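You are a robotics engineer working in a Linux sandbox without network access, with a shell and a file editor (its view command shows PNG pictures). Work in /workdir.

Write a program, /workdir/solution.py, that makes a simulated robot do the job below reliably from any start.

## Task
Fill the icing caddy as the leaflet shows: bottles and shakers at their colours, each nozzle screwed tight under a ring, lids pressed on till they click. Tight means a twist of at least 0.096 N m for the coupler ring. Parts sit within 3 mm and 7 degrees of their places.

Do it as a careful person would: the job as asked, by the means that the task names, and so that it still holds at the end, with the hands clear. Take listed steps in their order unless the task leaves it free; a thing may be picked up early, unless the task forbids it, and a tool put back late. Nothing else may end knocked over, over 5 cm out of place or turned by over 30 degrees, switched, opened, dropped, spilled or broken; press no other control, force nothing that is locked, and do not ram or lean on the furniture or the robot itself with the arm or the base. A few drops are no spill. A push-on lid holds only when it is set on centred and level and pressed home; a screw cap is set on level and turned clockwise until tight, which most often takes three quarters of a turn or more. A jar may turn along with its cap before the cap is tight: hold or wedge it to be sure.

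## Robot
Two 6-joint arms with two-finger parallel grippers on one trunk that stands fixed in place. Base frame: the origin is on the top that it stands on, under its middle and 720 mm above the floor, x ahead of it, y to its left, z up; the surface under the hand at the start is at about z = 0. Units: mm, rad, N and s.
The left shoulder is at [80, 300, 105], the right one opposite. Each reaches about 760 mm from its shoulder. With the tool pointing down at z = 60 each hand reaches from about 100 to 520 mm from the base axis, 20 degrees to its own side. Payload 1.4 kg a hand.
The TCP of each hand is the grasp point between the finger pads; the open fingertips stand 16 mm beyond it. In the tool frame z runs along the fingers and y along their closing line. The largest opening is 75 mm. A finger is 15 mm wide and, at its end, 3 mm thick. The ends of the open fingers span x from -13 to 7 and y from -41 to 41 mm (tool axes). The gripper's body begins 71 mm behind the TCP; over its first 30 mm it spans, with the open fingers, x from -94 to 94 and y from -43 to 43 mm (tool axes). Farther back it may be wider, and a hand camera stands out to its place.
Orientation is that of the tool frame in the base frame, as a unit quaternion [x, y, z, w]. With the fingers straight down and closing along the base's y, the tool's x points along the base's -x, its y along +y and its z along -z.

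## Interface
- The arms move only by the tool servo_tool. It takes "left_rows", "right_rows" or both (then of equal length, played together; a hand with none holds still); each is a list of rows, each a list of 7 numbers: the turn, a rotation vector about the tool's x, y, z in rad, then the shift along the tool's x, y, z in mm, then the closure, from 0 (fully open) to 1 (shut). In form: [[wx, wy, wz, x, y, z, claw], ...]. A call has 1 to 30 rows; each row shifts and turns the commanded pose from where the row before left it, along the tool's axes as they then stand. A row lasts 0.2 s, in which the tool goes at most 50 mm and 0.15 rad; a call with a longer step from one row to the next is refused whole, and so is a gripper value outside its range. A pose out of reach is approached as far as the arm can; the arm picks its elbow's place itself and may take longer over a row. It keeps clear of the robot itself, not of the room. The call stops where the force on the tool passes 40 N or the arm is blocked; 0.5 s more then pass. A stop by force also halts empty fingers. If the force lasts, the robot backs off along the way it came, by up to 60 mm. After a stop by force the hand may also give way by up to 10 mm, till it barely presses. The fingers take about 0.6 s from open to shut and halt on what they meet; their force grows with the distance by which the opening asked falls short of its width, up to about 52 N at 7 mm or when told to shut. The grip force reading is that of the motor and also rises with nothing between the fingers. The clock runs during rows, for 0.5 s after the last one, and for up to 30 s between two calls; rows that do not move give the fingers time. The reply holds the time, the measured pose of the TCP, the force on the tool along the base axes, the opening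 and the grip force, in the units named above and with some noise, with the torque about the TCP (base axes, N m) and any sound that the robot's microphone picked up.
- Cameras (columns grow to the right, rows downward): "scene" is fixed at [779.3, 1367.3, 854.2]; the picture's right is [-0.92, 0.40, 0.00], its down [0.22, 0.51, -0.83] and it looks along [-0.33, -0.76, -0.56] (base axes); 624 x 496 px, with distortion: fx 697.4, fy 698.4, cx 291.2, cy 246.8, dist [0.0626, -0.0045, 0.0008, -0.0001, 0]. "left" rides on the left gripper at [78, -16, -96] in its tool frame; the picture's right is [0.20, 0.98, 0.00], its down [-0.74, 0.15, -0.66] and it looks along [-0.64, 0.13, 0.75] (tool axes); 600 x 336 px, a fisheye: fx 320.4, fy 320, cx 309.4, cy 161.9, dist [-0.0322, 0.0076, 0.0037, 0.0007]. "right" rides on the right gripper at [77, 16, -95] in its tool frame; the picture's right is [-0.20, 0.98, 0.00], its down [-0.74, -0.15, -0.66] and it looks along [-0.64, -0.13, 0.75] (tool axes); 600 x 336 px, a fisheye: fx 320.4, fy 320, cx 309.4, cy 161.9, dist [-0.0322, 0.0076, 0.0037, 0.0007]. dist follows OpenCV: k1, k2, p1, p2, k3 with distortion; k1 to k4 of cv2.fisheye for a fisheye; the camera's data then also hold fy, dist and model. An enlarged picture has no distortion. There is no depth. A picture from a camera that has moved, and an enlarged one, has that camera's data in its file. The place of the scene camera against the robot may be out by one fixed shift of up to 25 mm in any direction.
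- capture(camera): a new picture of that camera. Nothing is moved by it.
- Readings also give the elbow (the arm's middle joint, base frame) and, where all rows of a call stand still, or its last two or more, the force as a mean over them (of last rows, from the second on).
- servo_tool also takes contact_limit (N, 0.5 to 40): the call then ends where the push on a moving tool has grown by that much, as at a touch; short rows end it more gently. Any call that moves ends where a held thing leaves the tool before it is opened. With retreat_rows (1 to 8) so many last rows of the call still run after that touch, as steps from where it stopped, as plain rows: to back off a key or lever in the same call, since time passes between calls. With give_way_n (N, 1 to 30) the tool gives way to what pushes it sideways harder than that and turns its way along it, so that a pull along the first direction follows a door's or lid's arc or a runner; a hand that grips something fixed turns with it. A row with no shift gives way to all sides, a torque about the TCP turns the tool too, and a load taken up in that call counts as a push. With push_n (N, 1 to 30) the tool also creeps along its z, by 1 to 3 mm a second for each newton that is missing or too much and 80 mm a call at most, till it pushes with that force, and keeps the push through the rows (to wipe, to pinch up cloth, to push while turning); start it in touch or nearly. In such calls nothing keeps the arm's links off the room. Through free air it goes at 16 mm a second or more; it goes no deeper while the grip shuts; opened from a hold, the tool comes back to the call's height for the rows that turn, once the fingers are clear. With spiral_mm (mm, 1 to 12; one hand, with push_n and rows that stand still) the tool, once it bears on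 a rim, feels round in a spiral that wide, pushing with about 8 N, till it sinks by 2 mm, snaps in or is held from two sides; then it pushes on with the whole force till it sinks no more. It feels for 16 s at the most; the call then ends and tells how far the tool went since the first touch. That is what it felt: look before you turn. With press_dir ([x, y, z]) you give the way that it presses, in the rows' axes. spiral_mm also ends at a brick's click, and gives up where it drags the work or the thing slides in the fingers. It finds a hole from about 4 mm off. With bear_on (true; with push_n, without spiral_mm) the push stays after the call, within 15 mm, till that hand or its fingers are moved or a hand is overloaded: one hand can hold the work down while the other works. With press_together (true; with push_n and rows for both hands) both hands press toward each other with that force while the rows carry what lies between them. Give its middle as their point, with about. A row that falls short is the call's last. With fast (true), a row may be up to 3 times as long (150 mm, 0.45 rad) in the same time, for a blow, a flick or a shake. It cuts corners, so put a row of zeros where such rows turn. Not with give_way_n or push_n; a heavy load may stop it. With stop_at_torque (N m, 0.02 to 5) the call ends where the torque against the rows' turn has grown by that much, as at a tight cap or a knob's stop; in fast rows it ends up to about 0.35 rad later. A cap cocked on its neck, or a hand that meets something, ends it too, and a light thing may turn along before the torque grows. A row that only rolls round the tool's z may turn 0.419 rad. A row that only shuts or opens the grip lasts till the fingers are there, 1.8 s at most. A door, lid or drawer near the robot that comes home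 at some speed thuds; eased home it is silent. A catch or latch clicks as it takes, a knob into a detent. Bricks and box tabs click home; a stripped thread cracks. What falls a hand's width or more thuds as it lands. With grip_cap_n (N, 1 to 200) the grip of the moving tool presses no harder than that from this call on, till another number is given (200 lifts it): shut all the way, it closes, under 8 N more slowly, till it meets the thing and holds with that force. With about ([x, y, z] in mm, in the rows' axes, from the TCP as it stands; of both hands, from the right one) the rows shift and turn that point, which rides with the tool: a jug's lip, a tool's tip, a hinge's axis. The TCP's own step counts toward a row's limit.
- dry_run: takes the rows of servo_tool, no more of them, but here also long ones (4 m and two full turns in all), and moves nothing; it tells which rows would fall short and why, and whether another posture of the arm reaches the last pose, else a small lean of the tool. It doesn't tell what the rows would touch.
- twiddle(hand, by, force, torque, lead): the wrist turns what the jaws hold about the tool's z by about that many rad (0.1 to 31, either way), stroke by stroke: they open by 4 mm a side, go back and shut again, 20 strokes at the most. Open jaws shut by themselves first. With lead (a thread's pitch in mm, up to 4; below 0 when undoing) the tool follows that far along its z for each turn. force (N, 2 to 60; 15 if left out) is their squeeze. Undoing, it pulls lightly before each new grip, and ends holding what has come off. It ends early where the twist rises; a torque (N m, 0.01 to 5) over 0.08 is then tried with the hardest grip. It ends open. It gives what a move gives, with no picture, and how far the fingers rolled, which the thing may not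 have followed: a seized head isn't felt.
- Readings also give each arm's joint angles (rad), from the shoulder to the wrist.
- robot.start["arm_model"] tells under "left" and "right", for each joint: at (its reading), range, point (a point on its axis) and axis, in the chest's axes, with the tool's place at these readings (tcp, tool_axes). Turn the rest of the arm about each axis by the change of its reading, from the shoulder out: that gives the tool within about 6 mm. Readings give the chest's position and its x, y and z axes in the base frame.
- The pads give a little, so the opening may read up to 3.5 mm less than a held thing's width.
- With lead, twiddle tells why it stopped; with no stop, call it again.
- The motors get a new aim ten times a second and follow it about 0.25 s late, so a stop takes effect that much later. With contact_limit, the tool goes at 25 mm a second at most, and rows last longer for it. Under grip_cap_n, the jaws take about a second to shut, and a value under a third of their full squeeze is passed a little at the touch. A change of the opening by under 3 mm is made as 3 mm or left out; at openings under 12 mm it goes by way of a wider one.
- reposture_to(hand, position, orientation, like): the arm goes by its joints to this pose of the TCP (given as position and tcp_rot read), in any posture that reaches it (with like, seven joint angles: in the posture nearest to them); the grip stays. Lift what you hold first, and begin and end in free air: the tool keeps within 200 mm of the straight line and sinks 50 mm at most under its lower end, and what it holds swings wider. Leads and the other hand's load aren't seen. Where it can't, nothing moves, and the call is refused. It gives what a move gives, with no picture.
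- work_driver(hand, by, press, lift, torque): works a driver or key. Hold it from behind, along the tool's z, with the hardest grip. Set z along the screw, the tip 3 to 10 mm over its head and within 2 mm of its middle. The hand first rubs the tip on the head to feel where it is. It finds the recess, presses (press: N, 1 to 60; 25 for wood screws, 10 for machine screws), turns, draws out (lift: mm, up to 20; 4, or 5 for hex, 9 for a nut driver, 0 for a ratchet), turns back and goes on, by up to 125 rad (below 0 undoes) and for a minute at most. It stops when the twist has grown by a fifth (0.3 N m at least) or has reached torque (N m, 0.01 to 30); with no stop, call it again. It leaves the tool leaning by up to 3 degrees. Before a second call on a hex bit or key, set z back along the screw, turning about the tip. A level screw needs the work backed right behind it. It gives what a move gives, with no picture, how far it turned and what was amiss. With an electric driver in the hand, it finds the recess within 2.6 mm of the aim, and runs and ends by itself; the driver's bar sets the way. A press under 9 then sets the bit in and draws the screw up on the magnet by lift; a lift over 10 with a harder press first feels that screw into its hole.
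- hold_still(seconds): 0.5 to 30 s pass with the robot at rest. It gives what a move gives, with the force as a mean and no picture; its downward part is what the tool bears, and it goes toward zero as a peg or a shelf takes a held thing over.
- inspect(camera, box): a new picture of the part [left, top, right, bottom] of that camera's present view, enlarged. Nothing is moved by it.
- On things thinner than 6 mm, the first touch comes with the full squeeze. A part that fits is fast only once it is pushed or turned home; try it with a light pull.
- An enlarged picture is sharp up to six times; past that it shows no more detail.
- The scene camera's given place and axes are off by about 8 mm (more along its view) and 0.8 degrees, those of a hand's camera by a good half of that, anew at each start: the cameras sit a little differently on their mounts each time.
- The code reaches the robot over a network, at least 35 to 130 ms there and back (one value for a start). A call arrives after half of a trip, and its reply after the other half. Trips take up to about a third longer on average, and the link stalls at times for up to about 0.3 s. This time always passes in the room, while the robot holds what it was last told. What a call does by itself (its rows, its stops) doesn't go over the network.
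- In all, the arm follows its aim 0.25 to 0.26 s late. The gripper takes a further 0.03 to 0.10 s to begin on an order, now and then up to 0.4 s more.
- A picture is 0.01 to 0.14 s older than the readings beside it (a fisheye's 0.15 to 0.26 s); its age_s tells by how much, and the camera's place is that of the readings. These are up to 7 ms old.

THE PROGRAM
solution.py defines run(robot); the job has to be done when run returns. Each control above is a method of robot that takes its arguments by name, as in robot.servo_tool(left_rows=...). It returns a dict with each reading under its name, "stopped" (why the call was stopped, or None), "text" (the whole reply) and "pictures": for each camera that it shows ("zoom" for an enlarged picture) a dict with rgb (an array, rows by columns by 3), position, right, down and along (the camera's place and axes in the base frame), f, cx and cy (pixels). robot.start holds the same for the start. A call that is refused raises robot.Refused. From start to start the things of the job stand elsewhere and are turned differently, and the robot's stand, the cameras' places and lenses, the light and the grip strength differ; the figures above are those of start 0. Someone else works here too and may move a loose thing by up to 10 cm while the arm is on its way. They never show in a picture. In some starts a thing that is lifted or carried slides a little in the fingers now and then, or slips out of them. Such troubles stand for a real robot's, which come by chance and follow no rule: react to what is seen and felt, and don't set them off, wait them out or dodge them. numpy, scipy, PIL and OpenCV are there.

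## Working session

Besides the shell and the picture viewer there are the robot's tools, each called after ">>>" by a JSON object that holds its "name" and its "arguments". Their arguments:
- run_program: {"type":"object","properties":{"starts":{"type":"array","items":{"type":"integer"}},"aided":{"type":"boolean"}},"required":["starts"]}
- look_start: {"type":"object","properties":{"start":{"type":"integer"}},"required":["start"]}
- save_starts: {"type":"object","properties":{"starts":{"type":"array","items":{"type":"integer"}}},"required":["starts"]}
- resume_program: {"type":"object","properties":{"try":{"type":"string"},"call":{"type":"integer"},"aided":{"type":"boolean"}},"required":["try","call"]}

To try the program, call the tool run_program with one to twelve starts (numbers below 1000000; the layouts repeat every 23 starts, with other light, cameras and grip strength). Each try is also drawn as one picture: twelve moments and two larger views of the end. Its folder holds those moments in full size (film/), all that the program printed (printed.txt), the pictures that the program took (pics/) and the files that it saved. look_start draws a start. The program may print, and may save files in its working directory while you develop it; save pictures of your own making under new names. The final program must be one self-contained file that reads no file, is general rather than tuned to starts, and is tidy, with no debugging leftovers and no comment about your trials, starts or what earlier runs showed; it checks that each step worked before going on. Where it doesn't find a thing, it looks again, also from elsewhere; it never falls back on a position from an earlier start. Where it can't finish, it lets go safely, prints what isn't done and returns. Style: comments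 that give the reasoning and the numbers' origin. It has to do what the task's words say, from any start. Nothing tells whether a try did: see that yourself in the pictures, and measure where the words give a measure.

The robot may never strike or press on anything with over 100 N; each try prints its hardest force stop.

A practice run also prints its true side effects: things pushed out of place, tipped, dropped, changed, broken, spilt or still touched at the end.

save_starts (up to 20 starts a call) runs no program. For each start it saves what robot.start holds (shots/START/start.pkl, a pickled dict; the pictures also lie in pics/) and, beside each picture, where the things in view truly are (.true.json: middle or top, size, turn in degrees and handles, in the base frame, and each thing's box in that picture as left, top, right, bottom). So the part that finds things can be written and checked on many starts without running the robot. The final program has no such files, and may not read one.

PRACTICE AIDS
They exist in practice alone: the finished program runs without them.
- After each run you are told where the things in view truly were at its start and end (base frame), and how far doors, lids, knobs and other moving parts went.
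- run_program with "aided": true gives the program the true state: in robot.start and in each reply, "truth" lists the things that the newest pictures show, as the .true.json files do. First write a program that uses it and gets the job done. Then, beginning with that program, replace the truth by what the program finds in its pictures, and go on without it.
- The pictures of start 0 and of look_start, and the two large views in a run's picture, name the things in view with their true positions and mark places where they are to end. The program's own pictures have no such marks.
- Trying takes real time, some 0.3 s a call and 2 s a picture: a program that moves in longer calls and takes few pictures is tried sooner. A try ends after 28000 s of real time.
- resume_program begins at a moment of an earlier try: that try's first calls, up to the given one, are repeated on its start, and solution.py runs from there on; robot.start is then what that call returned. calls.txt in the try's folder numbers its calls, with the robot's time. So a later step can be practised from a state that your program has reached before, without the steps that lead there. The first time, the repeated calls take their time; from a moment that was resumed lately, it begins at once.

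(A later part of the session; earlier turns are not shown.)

```bash
cd /workdir && cp solution.py final_b.py && sed -n 1,700p solution.py
```

```text
"""Fills the icing caddy in the leaflet's order: bottles, nozzles, rings, shakers, lids.

The arm on the work's side does it all, and sees with the camera on its hand. Things are found by
fitting their outlines to the edges in enlarged pictures. The arm's readings are some degrees off,
so one Kalman filter keeps the arm's errors together with the poses of all things, and each grasp
and each fit is lined up by eye. A part that lies, or stands too far off, is first set down on the
mat. Rings are turned till the twist is there, and lids are pressed till they click. After any
trouble the hand gets clear, the caddy is looked over, and what is missing is sought anew.
"""
import contextlib
import itertools

import cv2
import numpy as np
from scipy.ndimage import gaussian_filter1d, minimum_filter
from scipy.optimize import linear_sum_assignment
from scipy.spatial.transform import Rotation

cv2.setNumThreads(1)  # the pictures are small, and the room's clock runs on processor time

# ---------------------------------------------------------------------------------------------
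# Geometry. A pose is a 4 x 4 matrix; lengths are in mm and angles in rad. A "step" is a small
# change of a pose: a rotation vector about the pose's own origin, then a shift (parent's axes).
# ---------------------------------------------------------------------------------------------
DEG = np.pi / 180
UP = np.array([0.0, 0.0, 1.0])


def dot(a, b):
    return np.einsum("...i,...i->...", a, b)


def norm(v):
    return np.sqrt(dot(v, v))


def unit(v):
    v = np.asarray(v, float)
    return v / np.maximum(norm(v), 1e-12)[..., None]


def wrap(angle, period=2 * np.pi):
    return (angle + period / 2) % period - period / 2


def bearing(v):
    return np.arctan2(v[1], v[0])


def heading(angle):
    return np.array([np.cos(angle), np.sin(angle), 0.0])


def rotation(vector):
    return cv2.Rodrigues(np.asarray(vector, float))[0]


def about(axis, angle):
    """Rotation about coordinate axis 0, 1 or 2; the angle may be an array."""
    c, s = np.cos(angle), np.sin(angle)
    i, j = (axis + 1) % 3, (axis + 2) % 3
    R = np.zeros(np.shape(angle) + (3, 3))
    R[..., axis, axis] = 1
    R[..., i, i], R[..., i, j], R[..., j, i], R[..., j, j] = c, -s, s, c
    return R


def turn_onto(a, b):
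    """The least rotation that takes the unit vector a onto b."""
    axis = np.cross(a, b)
    if norm(axis) < 1e-9:
        axis = np.cross(a, [0.6, 0.8, 0.0] if abs(a[2]) > 0.5 else UP)
    return rotation(unit(axis) * np.arctan2(norm(np.cross(a, b)), a @ b))


def pose(R=np.eye(3), p=(0.0, 0.0, 0.0)):
    R, p = np.asarray(R), np.asarray(p)
    T = np.zeros(np.broadcast_shapes(R.shape[:-2], p.shape[:-1]) + (4, 4))
    T[..., :3, :3], T[..., :3, 3], T[..., 3, 3] = R, p, 1
    return T


def inverse(T):
    return pose(T[:3, :3].T, -T[:3, :3].T @ T[:3, 3])


def apply(T, points):
    """Points moved by a pose, or by each of an array of poses."""
    shift = T[:3, 3] if T.ndim == 2 else T[..., None, :3, 3]
    return np.asarray(points, float) @ np.swapaxes(T[..., :3, :3], -1, -2) + shift


def shifted(T, shift):
    T = T.copy()
    T[..., :3, 3] += shift
    return T


def stepped(T, step):
    return pose(rotation(step[:3]) @ T[:3, :3], T[:3, 3] + step[3:])


def step_between(A, B):
    turn = Rotation.from_matrix(B[:3, :3] @ A[:3, :3].T).as_rotvec()
    return np.r_[turn, B[:3, 3] - A[:3, 3]]


def lean(T):
    """Angle between a pose's z axis and the vertical."""
    return np.arccos(np.clip(T[2, 2], -1, 1))


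def righted(T):
    return pose(turn_onto(T[:3, 2], UP) @ T[:3, :3], T[:3, 3])


def spread(tilt=0.0, spin=0.0, across=0.0, height=0.0):
    """Covariance of a step from its standard deviations, in degrees and mm."""
    return np.diag(np.square([tilt * DEG, tilt * DEG, spin * DEG, across, across, height]))


def in_axes(covariance, R):
    """A step's covariance after its axes have been turned by R."""
    B = np.kron(np.eye(2), R)
    return B @ covariance @ B.T


def box_distance(points, half):
    d = np.abs(points) - half
    return norm(np.maximum(d, 0)) + np.minimum(d.max(-1), 0)


def segment_distance(points, a, b):
    t = np.clip(dot(points - a, b - a) / dot(b - a, b - a), 0, 1)
    return norm(points - a - t[..., None] * (b - a))


def polygon_distance(points, corners):
    """Signed distance of plane points from a polygon, negative inside."""
    distance = np.full(points.shape[:-1], np.inf)
    inside = np.zeros(points.shape[:-1], bool)
    x, y = points[..., 0], points[..., 1]
    for a, b in zip(corners, np.roll(corners, -1, 0)):
        distance = np.minimum(distance, segment_distance(points, a, b))
        if a[1] != b[1]:
            crossing = a[0] + (y - a[1]) * (b[0] - a[0]) / (b[1] - a[1])
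            inside ^= ((a[1] > y) != (b[1] > y)) & (x < crossing)
    return np.where(inside, -distance, distance)


# ---------------------------------------------------------------------------------------------
# Shapes. Each has its foot at the origin and gives its signed distance, and its outline as seen
# from an eye (points with tangents).
# ---------------------------------------------------------------------------------------------
def line(a, b, pitch=2.0):
    a, b = np.asarray(a, float), np.asarray(b, float)
    count = max(1, round(norm(b - a) / pitch))
    along = (np.arange(count)[:, None] + 0.5) / count
    return a + along * (b - a), np.tile(unit(b - a), (count, 1))


def circle(radius, centre, count):
    a = np.arange(count) * 2 * np.pi / count
    out = np.c_[np.cos(a), np.sin(a), 0 * a]
    return centre + radius * out, np.cross(UP, out)


def joined(edges):
    return tuple(np.concatenate(part) for part in zip(*edges))


class Solid:
    @property
    def size(self):
        """The radius of a ball round the shape's middle that holds it."""
        return np.hypot(self.radius, self.height / 2)

    def outline(self, eye):
        """The edges that the body does not hide itself."""
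        points, tangents = self.edges(eye)
        way = np.geomspace(1, self.height + self.radius, 20)[:, None]
        sight = points[:, None] + unit(eye - points)[:, None] * way
        free = self.distance(sight).min(1) > -0.25
        return points[free], tangents[free]


class Turned(Solid):
    """A body of revolution. The profile (r, z) runs outward along the foot, up, and inward.

    Rims show where they stand against the background; those named as creases show all round,
    and so do the marks on the top or under the foot (circles as radius and centre).
    """

    CELL = 0.2  # mm between the entries of the distance table

    def __init__(self, profile, creases=(), marks=()):
        self.profile = profile = np.array(profile, float)
        self.radius, self.height = profile.max(0)
        sides = unit(np.roll(profile, -1, 0) - profile)
        normals = sides[:, ::-1] * [1, -1]
        self.walls = [(a, b, n) for a, b, n in zip(profile, profile[1:], normals)
                      if n[0] > 0.3 and norm(b - a) > 3]
        rims = []
        for i, (r, z) in enumerate(profile):
            if r > 0:
                points, tangents = circle(r, UP * z, int(16 + 2 * r))
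                out = np.cross(tangents, UP)
                faces = np.stack([out * n[0] + UP * n[1] for n in (normals[i - 1], normals[i])], 1)
                rims.append((points, tangents, faces, np.full(len(points), i in creases)))
        for r, centre in marks:
            points, tangents = circle(r, np.array(centre), int(4 + 3 * r))
            face = UP if centre[2] else -UP
            rims.append((points, tangents, np.tile(face, (len(points), 2, 1)),
                         np.ones(len(points), bool)))
        self.rims = joined(rims)
        self.skin = self.rims[0]
        r, z = np.meshgrid(np.arange(0, self.radius + 4, self.CELL),
                           np.arange(-4, self.height + 4, self.CELL), indexing="ij")
        across_axis = np.where(profile * [1, 0] + [0, 1] == 0, -20, profile)
        self.table = polygon_distance(np.stack([r, z], -1), across_axis)

    def distance(self, points):
        at = np.stack([np.hypot(points[..., 0], points[..., 1]), points[..., 2] + 4], -1) / self.CELL
        cell = np.clip(np.round(at), 0, np.array(self.table.shape) - 1).astype(int)
        beyond = np.maximum(norm(at - cell) - 1, 0) * self.CELL
        return self.table[cell[..., 0], cell[..., 1]] + beyond

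    def edges(self, eye):
        points, tangents, faces, crease = self.rims
        facing = np.einsum("nki,ni->nk", faces, eye - points) > 0
        shows = (facing[:, 0] != facing[:, 1]) | (crease & facing[:, 0])
        edges = [(points[shows], tangents[shows])]
        for a, b, n in self.walls:  # a cone's two lines that the sight grazes
            cosine = (a[0] - n[1] / n[0] * (eye[2] - a[1])) / max(np.hypot(*eye[:2]), 1e-6)
            for side in (-1, 1) if abs(cosine) < 1 else ():
                out = heading(bearing(eye) + side * np.arccos(cosine))
                edges.append(line(out * a[0] + UP * a[1], out * b[0] + UP * b[1]))
        return joined(edges)


class Bottle(Solid):
    """A square body with rounded edges under a turned neck."""

    def __init__(self, width, shoulder, rounding, neck):
        self.neck, self.rounding, self.middle = neck, rounding, UP * shoulder / 2
        self.core = np.array([width, width, shoulder]) / 2 - rounding
        self.radius, self.height = norm(self.core[:2]) + rounding, neck.height
        self.skin = np.vstack([neck.skin] + [rectangle(UP * z, (width / 2,) * 2, 4)[0]
                                             for z in np.linspace(0, shoulder, 4)])

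    def distance(self, points):
        return np.minimum(box_distance(points - self.middle, self.core) - self.rounding,
                          self.neck.distance(points))

    def edges(self, eye):
        edges = [self.neck.edges(eye)]
        for axis, *signs in itertools.product(range(3), (-1, 1), (-1, 1)):
            way, quadrant = np.eye(3)[axis], np.insert(signs, axis, 0)
            middle = self.middle + quadrant * self.core
            out = unit(np.cross(way, eye - middle))
            out *= np.sign(out @ quadrant)
            if (out * quadrant).min() >= 0:  # the sight grazes this rounded edge
                middle = middle + self.rounding * out
                edges.append(line(middle - way * self.core, middle + way * self.core, 3))
        return joined(edges)


def rectangle(centre, half, pitch):
    corners = np.add(centre, np.array([[1, 1, 0], [-1, 1, 0], [-1, -1, 0], [1, -1, 0]]) * [*half, 0])
    return joined([line(a, b, pitch) for a, b in zip(corners, np.roll(corners, -1, 0))])


class Board(Solid):
    """A flat slab of which the upper face's border shows."""

    def __init__(self, length, width, height):
        self.half = np.array([length, width, height]) / 2
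        self.radius, self.height = norm(self.half[:2]), height
        self.border = rectangle(UP * height, self.half[:2], 7)

    def distance(self, points):
        return box_distance(points - UP * self.half, self.half)

    def outline(self, eye):
        return self.border


class Caddy(Board):
    """The block with a row of square pockets and a row of round ones, each above its label."""

    def __init__(self):
        super().__init__(260.0, 132.0, 28.0)
        self.floor, self.square, self.round = 6.0, 21.0, 17.0  # the pockets' floor and half widths
        self.squares = np.array([[x, 34, self.height] for x in (-96, -32, 32, 96)])
        self.rounds = np.array([[x, -30, self.height] for x in (-64, 0, 64)])
        self.labels = np.vstack([self.squares - [0, 30.5, 0], self.rounds - [0, 26.4, 0]])
        self.border = joined([self.border]
                             + [rectangle(p, (self.square,) * 2, 5) for p in self.squares]
                             + [circle(self.round, p, 22) for p in self.rounds]
                             + [rectangle(p, (17.15, 5.55), 4) for p in self.labels])

    def distance(self, points):
        plan = points[..., None, :2]
        wall = np.minimum(np.abs(plan - self.squares[:, :2]).max(-1).min(-1) - self.square,
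                          norm(plan - self.rounds[:, :2]).min(-1) - self.round)
        return np.maximum(super().distance(points), -np.maximum(wall, self.floor - points[..., 2]))


class Gripper(Solid):
    """The gripper in the tool's frame, as measured in the cameras' pictures."""

    TIP, FRONT = 16.0, 6.9  # the fingertips' z; the x of the fingers' straight side
    radius, height = 95.0, -90.0  # a ball round fingers and body, as for the other shapes
    # Corners of a finger, with y counted outward from the opening, and the edges that show.
    CORNERS = np.array([[6.77, 2.55, 16], [6.92, 7.25, -11.24], [6.6, 24.94, -53],
                        [-5.82, -0.18, 16], [-53.76, 2.24, -39], [6.23, 0.07, 16]])
    EDGES = ((0, 1), (1, 2), (3, 4), (5, 3))

    def __init__(self, opening):
        self.opening = opening

    @staticmethod
    def thickness(z):
        return np.interp(z, [-53, -11.2, 16], [25, 7.25, 2.55])

    @staticmethod
    def back(z):
        return np.interp(z, [-52, -40, 16], [-88, -65, -5.8])

    def distance(self, points):
        x, y, z = np.moveaxis(points, -1, 0)
        y = np.abs(y) - self.opening / 2
        finger = np.max([-y, y - self.thickness(z), x - self.FRONT, 0.75 * (self.back(z) - x),
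                         z - self.TIP, -75 - z], 0)
        return np.minimum(finger, box_distance(points - [-41, 0, -85], [50, 44, 16]))

    def outline(self, eye):
        edges = []
        for side, (i, j) in itertools.product((-1, 1), self.EDGES):
            a, b = (self.CORNERS[[i, j]] + [0, self.opening / 2, 0]) * [1, side, 1]
            edges.append(line(a + 0.08 * (b - a), b - 0.12 * (b - a), 2.5))
        return joined(edges)

    def balls(self, camera):
        """Balls (x, y, z, radius) that stand for the hand; the fingers are a skin of points."""
        balls = []
        for z in (16, 11, 5, -2, -11, -20, -30, -40, -51):
            across = np.linspace(self.back(z), self.FRONT, int(2 - self.back(z) / 6.5))
            skin = [(x, self.thickness(z)) for x in across] + [(x, 0) for x in across[[0, -1]]]
            balls += [(x, side * (y + self.opening / 2), z, 0) for x, y in skin for side in (-1, 1)]
        balls += itertools.product(np.linspace(-80, -2, 5), (-32, -11, 11, 32), [-81], [13])
        balls += [(-44, 0, z, 31) for z in (-110, -135)]  # the roll motor
        lens = camera + [10, 0, -3]
        balls += [(*p, 7) for p in np.linspace([-16, 0, -118], lens, 8)] + [(*lens, 16)]
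        return np.array(balls, float)


# The parts, with their sizes as measured in close pictures (their outer sizes are round numbers).
BOTTLE = Bottle(40, 62, 3.7, Turned(
    [(0, 62), (12.3, 62), (12.3, 77.5), (7.9, 77.5), (7.9, 84.5), (6.35, 86), (0, 86)],
    creases=[1], marks=[(5, (0, 0, 86))]))
NOZZLE = Turned([(0, 0), (11.87, 0), (11.87, 1.7), (9.77, 1.7), (9.77, 11), (3.63, 32), (0, 32)],
< truncated lines 363-419 >
...90, 180], 25)
# A shaker that lies far off can only be had with the tool leaning outward, however it points.
SHAKERS = Kind("shaker", SHAKER, 3, (8, 16, 24, 52),
               [Band(32, 26, 6, PITCHES + [126, -126, 133, -133, 140, -140]),
                Band(52, 0, 3, [90, -90], 72, ends=True)], [90], 8)
LIDS = Kind("lid", LID, 3, (12, 11), [Band(34.5, 2, 5, PITCHES + [140, -140])], [90, 180], 25, (0, 22))
KINDS = (BOTTLES, NOZZLES, RINGS, SHAKERS, LIDS)




# ---------------------------------------------------------------------------------------------
# Pictures, and the fit of a shape's edges to a picture
# ---------------------------------------------------------------------------------------------
def camera_pose(picture):
    """The pose that a picture's data give; the axes are rounded there, so they are squared up."""
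    U, _, Vt = np.linalg.svd(np.c_[picture["right"], picture["down"], picture["along"]])
    return pose(U @ Vt, picture["position"])


def disc(radius):
    return cv2.getStructuringElement(cv2.MORPH_ELLIPSE, (2 * radius + 1,) * 2)


def all_round(support, ways):
    """The mean of an outline's support, which is low unless its edges show in every direction.
    So a long straight edge, which suits one side of any shape, earns little."""
    groups = np.equal.outer(ways // 2, range(4)).astype(np.float32)
    counts = groups.sum(0)
    means = support @ groups / np.maximum(counts, 1)
    return np.exp(np.log(means + 0.05) @ np.sqrt(counts) / np.sqrt(counts).sum()) - 0.05


class View:
    """A picture with its lens. Points are in the camera's frame."""

    def __init__(self, picture, scale=1.0):
        self.model, self.dist = picture.get("model"), picture.get("dist")
        self.rgb = picture["rgb"].astype(np.float32)
        self.f = np.array([picture["f"], picture.get("fy", picture["f"])], float)
        self.centre = np.array([picture["cx"], picture["cy"]], float)
        self.size = np.array(self.rgb.shape[1::-1])
        if scale < 0.95:
            size = np.round(self.size * scale).astype(int)
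            self.rgb = cv2.resize(self.rgb, tuple(size), interpolation=cv2.INTER_AREA)
            self.f = self.f * size / self.size
            self.centre = (self.centre + 0.5) * size / self.size - 0.5
            self.size = size
        # Logarithmic brightness makes an edge in the shade count like one in the light.
        self.image = cv2.GaussianBlur(100 * np.log(self.rgb + 40), (0, 0), 0.8)
        self.maps = {}

    def pixel(self, points):
        x, y, z = np.moveaxis(points, -1, 0)
        k = self.dist
        if self.model == "fisheye":
            r = np.maximum(np.hypot(x, y), 1e-9)
            angle = np.arctan2(r, z)
            a = np.minimum(angle, 1.3) ** 2
            gain = angle / r * (1 + a * (k[0] + a * (k[1] + a * (k[2] + a * k[3]))))
        else:
            gain = 1 / np.maximum(z, 1e-3)
            if self.model:  # the tangential terms come to less than half a pixel
                a = np.minimum((x * x + y * y) * gain * gain, 2)
                gain = gain * (1 + a * (k[0] + a * (k[1] + a * k[4])))
        return np.stack([x * gain, y * gain], -1) * self.f + self.centre

    def meets(self, camera, pixel, height):
        """Where the ray through a pixel of an enlarged picture comes down to a height."""
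        ray = camera[:3, :3] @ unit(np.r_[(pixel - self.centre) / self.f, 1])
        return camera[:3, 3] + ray * (height - camera[2, 3]) / min(ray[2], -0.1)

    def outline(self, shape, T):
        """A shape's outline at the pose T: points, their pixels, and the normals there."""
        points, tangents = shape.outline(inverse(T)[:3, 3])
        points, tangents = apply(T, points), tangents @ T[:3, :3].T
        keep = np.abs((tangents * unit(points)).sum(1)) < 0.93  # not where seen end on
        points, tangents = points[keep], tangents[keep]
        pixels = self.pixel(points)
        return points, pixels, unit(self.pixel(points + 0.05 * tangents) - pixels)[:, ::-1] * [-1, 1]

    def holds(self, pixels, border=3):
        return ((pixels > border) & (pixels < self.size - 1 - border)).all(-1)

    def sample(self, layer, pixels):
        grid = pixels.astype(np.float32).reshape(-1, pixels.shape[-2], 2)
        values = cv2.remap(layer, grid, None, cv2.INTER_LINEAR, borderMode=cv2.BORDER_REPLICATE)
        return values.reshape(pixels.shape[:-1] + layer.shape[2:])

    def edge_maps(self, slack):
        """For 8 directions, how surely (0 to 1) such an edge lies within slack pixels."""
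        if not self.maps:
            gx, gy = cv2.Sobel(self.image, -1, 1, 0) / 8, cv2.Sobel(self.image, -1, 0, 1) / 8
            xx, xy, yy = (cv2.transform(a, np.ones((1, 3))) for a in (gx * gx, gx * gy, gy * gy))
            power = xx + yy + 1e-6
            # Shadows and highlights have wide slopes; only a narrow crest of slope is an edge.
            crest = cv2.morphologyEx(np.sqrt(power), cv2.MORPH_TOPHAT, disc(2))
            # Most of a picture is plain, so a low quantile of the slope measures the grain.
            self.faint = max(0.8, 2.2 * np.sqrt(np.quantile(power[::3, ::3], 0.35)))
            self.sure = crest ** 2 / (crest ** 2 + np.float32(self.faint) ** 2)
            twice_cos, twice_sin = (xx - yy) / power, 2 * xy / power
            along = [np.maximum(twice_cos * c + twice_sin * s, 0)
                     for c, s, _ in np.float32([heading(k * np.pi / 4) for k in range(8)])]
            self.maps[0] = np.stack([a * a * a * self.sure for a in along])
        if slack not in self.maps:
            self.maps[slack] = np.stack([
                cv2.blur(cv2.dilate(m, disc(slack - 1)), (2 * slack + 1,) * 2) if slack > 1 else
                cv2.GaussianBlur(m, (3, 3), 0) for m in self.maps[0]])
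        return self.maps[slack]

    def blot(self, pixels):
        """Forget the edges within three pixels of these."""
        hit = np.zeros(self.size[::-1], np.uint8)
        hit[tuple(np.round(pixels[self.holds(pixels, 0), ::-1]).astype(int).T)] = 1
        self.maps = {0: self.edge_maps(0) * (1 - cv2.dilate(hit, disc(3)))}

    @staticmethod
    def way(normals):
        return np.round(np.arctan2(normals[:, 1], normals[:, 0]) * 8 / np.pi).astype(int) % 8

    def support(self, pixels, normals, slack):
        """The edge maps' values at pixels, each for the direction of its normal."""
        way = self.way(normals)
        at = np.clip(np.round(pixels).astype(int), 0, self.size - 1)
        return self.edge_maps(slack).take((way * self.size[1] + at[..., 1]) * self.size[0] + at[..., 0])

    def seek(self, pixels, normals, reach):
        """Offset along each normal of the likeliest edge within reach, and its weight."""
        self.edge_maps(0)
        offsets = np.arange(-reach - 1, reach + 1.01, 0.5)
        line = pixels[:, None] + offsets[:, None] * normals[:, None]
        along = (normals[:, ::-1] * [1, -1])[:, None]
        profile = sum(self.sample(self.image, line + d * along) for d in (-2, 0, 2)) / 3
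        slope, offsets = norm(profile[:, 2:] - profile[:, :-2]), offsets[1:-1]
        before, here, after = slope[:, :-2], slope[:, 1:-1], slope[:, 2:]
        sure = self.sample(self.sure, line[:, 2:-2])
        merit = ((here >= before) & (here > after)) * sure * here ** 0.25 \
            * np.exp(-0.5 * (offsets[1:-1] / reach) ** 2)
        best = np.arange(len(pixels)), merit.argmax(1)
        a, b, c = before[best], here[best], after[best]
        offset = offsets[1:-1][best[1]] + 0.25 * (a - c) / np.minimum(a - 2 * b + c, -1e-6)
        found = merit[best] > 0
        return offset * found, found * sure[best]


class Fit:
    """Fits a shape's pose in a camera's frame, given a guess and that guess's covariance.

    hidden(points) tells which points other things cover. Afterwards: pose, score (0 to 1, the
    share of the outline in view that lies on edges), shown (the share that is in view), and the
    measurement in information form (information, pull) about the guess.
    """

    GRID = 3000  # the most poses that the coarse search tries

    def __init__(self, view, shape, guess, covariance, hidden=None, tries=4):
        self.view, self.shape, self.guess, self.hidden = view, shape, guess, hidden
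        values, vectors = np.linalg.eigh(covariance)
        self.root = vectors * np.sqrt(np.maximum(values, 1e-14))
        self.pose, self.score, self.shown, self.merit = guess, 0.0, 0.0, -1.0
        for start in self.search(tries):
            self.refine(start)

    def outline(self, T):
        points, pixels, normals = self.view.outline(self.shape, T)
        keep = self.view.holds(pixels)
        if self.hidden and keep.any():
            keep[keep] = ~self.hidden(points[keep])
        return points[keep], normals[keep], keep.sum() / max(len(keep), 1)

    def flow(self, T, points):
        """The points' pixels, and how these move with a step of the pose."""
        pixels = self.view.pixel(points)
        shift = np.stack([self.view.pixel(points + 0.01 * e) - pixels for e in np.eye(3)], -1) * 100
        return pixels, np.concatenate([np.cross((points - T[:3, 3])[:, None], shift), shift], -1)

    def search(self, tries):
        """The best distinct poses within three standard deviations, from coarse to fine."""
        points, normals, _ = self.outline(self.guess)
        if len(points) < 12:
            return []
        points, normals = (a[::1 + len(points) // 110] for a in (points, normals))
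        pixels, flow = self.flow(self.guess, points)
        across = np.einsum("ni,nij->nj", normals, flow @ self.root) / np.sqrt(len(points))
        _, sigmas, ways = np.linalg.svd(across, full_matrices=False)  # pixels per deviation
        flow = (flow @ self.root @ ways.T).reshape(-1, 6).T
        sigmas = np.maximum(sigmas, 1e-6)
        for slack in (1, 2, 3, 5, 8, 12, 18, 27):
            counts = np.floor(3 * sigmas / (1.3 * slack) + 0.3)
            if np.prod(2 * counts + 1) < 2 * self.GRID:
                break
        z = np.array(list(itertools.product(*(np.arange(-n, n + 1) for n in counts))))
        z = z * 1.3 * slack / sigmas
        z = z[norm(z) < 3.6]
        scatter = np.random.default_rng(0).normal(size=(40, 6)) * np.arange(40).clip(0, 1)[:, None]
        for slack in [s for s in (27, 18, 12, 8, 5, 3, 2, 1) if s <= slack]:
            moved = pixels + (z @ flow).reshape(len(z), -1, 2)
            merit = self.view.support(moved, normals, slack).mean(1) * (1 - 0.008 * norm(z) ** 2)
            best = []
            while len(best) < (tries if slack == 1 else 30) and merit.max() > 0:
                best.append(z[merit.argmax()])
                merit[norm((z - best[-1]) * sigmas) < max(slack, 2)] = 0
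            if not best:
                return []
            z = (np.array(best)[:, None] + scatter * np.minimum(0.4 * slack / sigmas, 0.6))
            z = z.reshape(-1, 6)
        return [b @ ways for b in best]

    def refine(self, z):
        """Pull the outline onto the nearest edges, with a reach that shrinks to two pixels."""
        T = stepped(self.guess, self.root @ z)
        for reach in (5, 3, 2, 2):
            if reach > 2:
                points, normals, shown = self.outline(T)
                if len(points) < 12:
                    return
                on_body = apply(inverse(T), points)
            pixels, flow = self.flow(T, apply(T, on_body))
            offset, sure = self.view.seek(pixels, normals, reach)
            J = np.einsum("ni,nij->nj", normals, flow)
            change = np.zeros(6)
            for _ in range(3):
                miss = offset - J @ self.root @ change
                # Neighbouring points err alike: all count as at most 60 points good to a pixel.
                weight = sure / (1 + (3 * miss / reach) ** 2) * min(1, 60 / len(points))
                H, g = J.T @ (J * weight[:, None]), J.T @ (weight * offset)
                change = np.linalg.solve(self.root.T @ H @ self.root + np.eye(6),
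                                         self.root.T @ g - z)
            before, z = self.root @ z, z + change
            T = stepped(self.guess, self.root @ z)
        on_edge = self.view.support(pixels + offset[:, None] * normals, normals, 0)
        score = all_round(on_edge * np.exp(-0.5 * miss ** 2), self.view.way(normals))
        merit = score * shown ** 0.25 * (1 - 0.006 * z @ z)
        if merit > self.merit:
            self.pose, self.score, self.shown, self.merit = T, score, shown, merit
            self.information, self.pull = H, g + H @ before


# ---------------------------------------------------------------------------------------------
# The arm: its links, and moves that allow for the friction of its joints
# ---------------------------------------------------------------------------------------------
def tool_pose(reply, side):
    return pose(Rotation.from_quat(reply[side + "_tcp_rot"]).as_matrix(), reply[side + "_position"])


class Chain:
    """An arm's links, as robot.start["arm_model"] gives them. Joints: swing, shoulder, elbow,
    wrist pitch, wrist yaw and roll, counted alike on both arms. Arrays of poses are taken too."""

    SHOULDER, UPPER, FORE, WRIST = 20.0, 264.03, 252.22, 74.02
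    CROOK = 0.24  # the forearm's line lies off the elbow's zero by this angle
    TCP = np.array([44.0, 0.0, 166.28])  # from the wrist's centre, so off the roll axis
    LOW = np.array([-2.5, -1.535, CROOK + 0.2, -1.535, -1.535, -2.059])
    HIGH = np.array([2.5, 2.059, 3.054, 1.535, 1.535, 2.059])

    def __init__(self, side):
        self.base = np.array([60.0, 300.0 if side == "left" else -300.0, 105.0])
        self.tilt = np.eye(3)  # of the whole arm

    def links(self, q):
        """The shoulder, the elbow, the wrist's two joints, and the tool's pose."""
        q = np.moveaxis(q, -1, 0)
        swing, pitch = self.tilt @ about(2, q[0]), q[1] + q[2] + q[3]
        points = [self.base + self.SHOULDER * swing[..., 0]]
        for length, angle in ((self.UPPER, q[1]), (self.FORE, q[1] + q[2] - self.CROOK),
                              (self.WRIST, pitch)):
            points.append(points[-1] + length * (swing @ about(1, angle))[..., 2])
        R = swing @ about(1, pitch) @ about(0, q[4]) @ about(2, q[5])
        return *points, pose(R, points[-1] + R @ self.TCP)

    def tool(self, q):
        return self.links(q)[-1]

    def joints(self, T):
        """The joint angles of a tool pose; not a number where it lies too far off."""
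        wrist = (T[..., :3, 3] - T[..., :3, :3] @ self.TCP - self.base) @ self.tilt
        swing = np.arctan2(wrist[..., 1], wrist[..., 0])
        M = about(2, -swing) @ self.tilt.T @ T[..., :3, :3]
        pitch = np.arctan2(M[..., 0, 2], M[..., 2, 2]) % (2 * np.pi)
        out = norm(wrist[..., :2]) - self.SHOULDER - self.WRIST * np.sin(pitch)
        shoulder, elbow = self.fold(out, wrist[..., 2] - self.WRIST * np.cos(pitch))
        return np.stack([swing, shoulder, elbow, pitch - shoulder - elbow,
```

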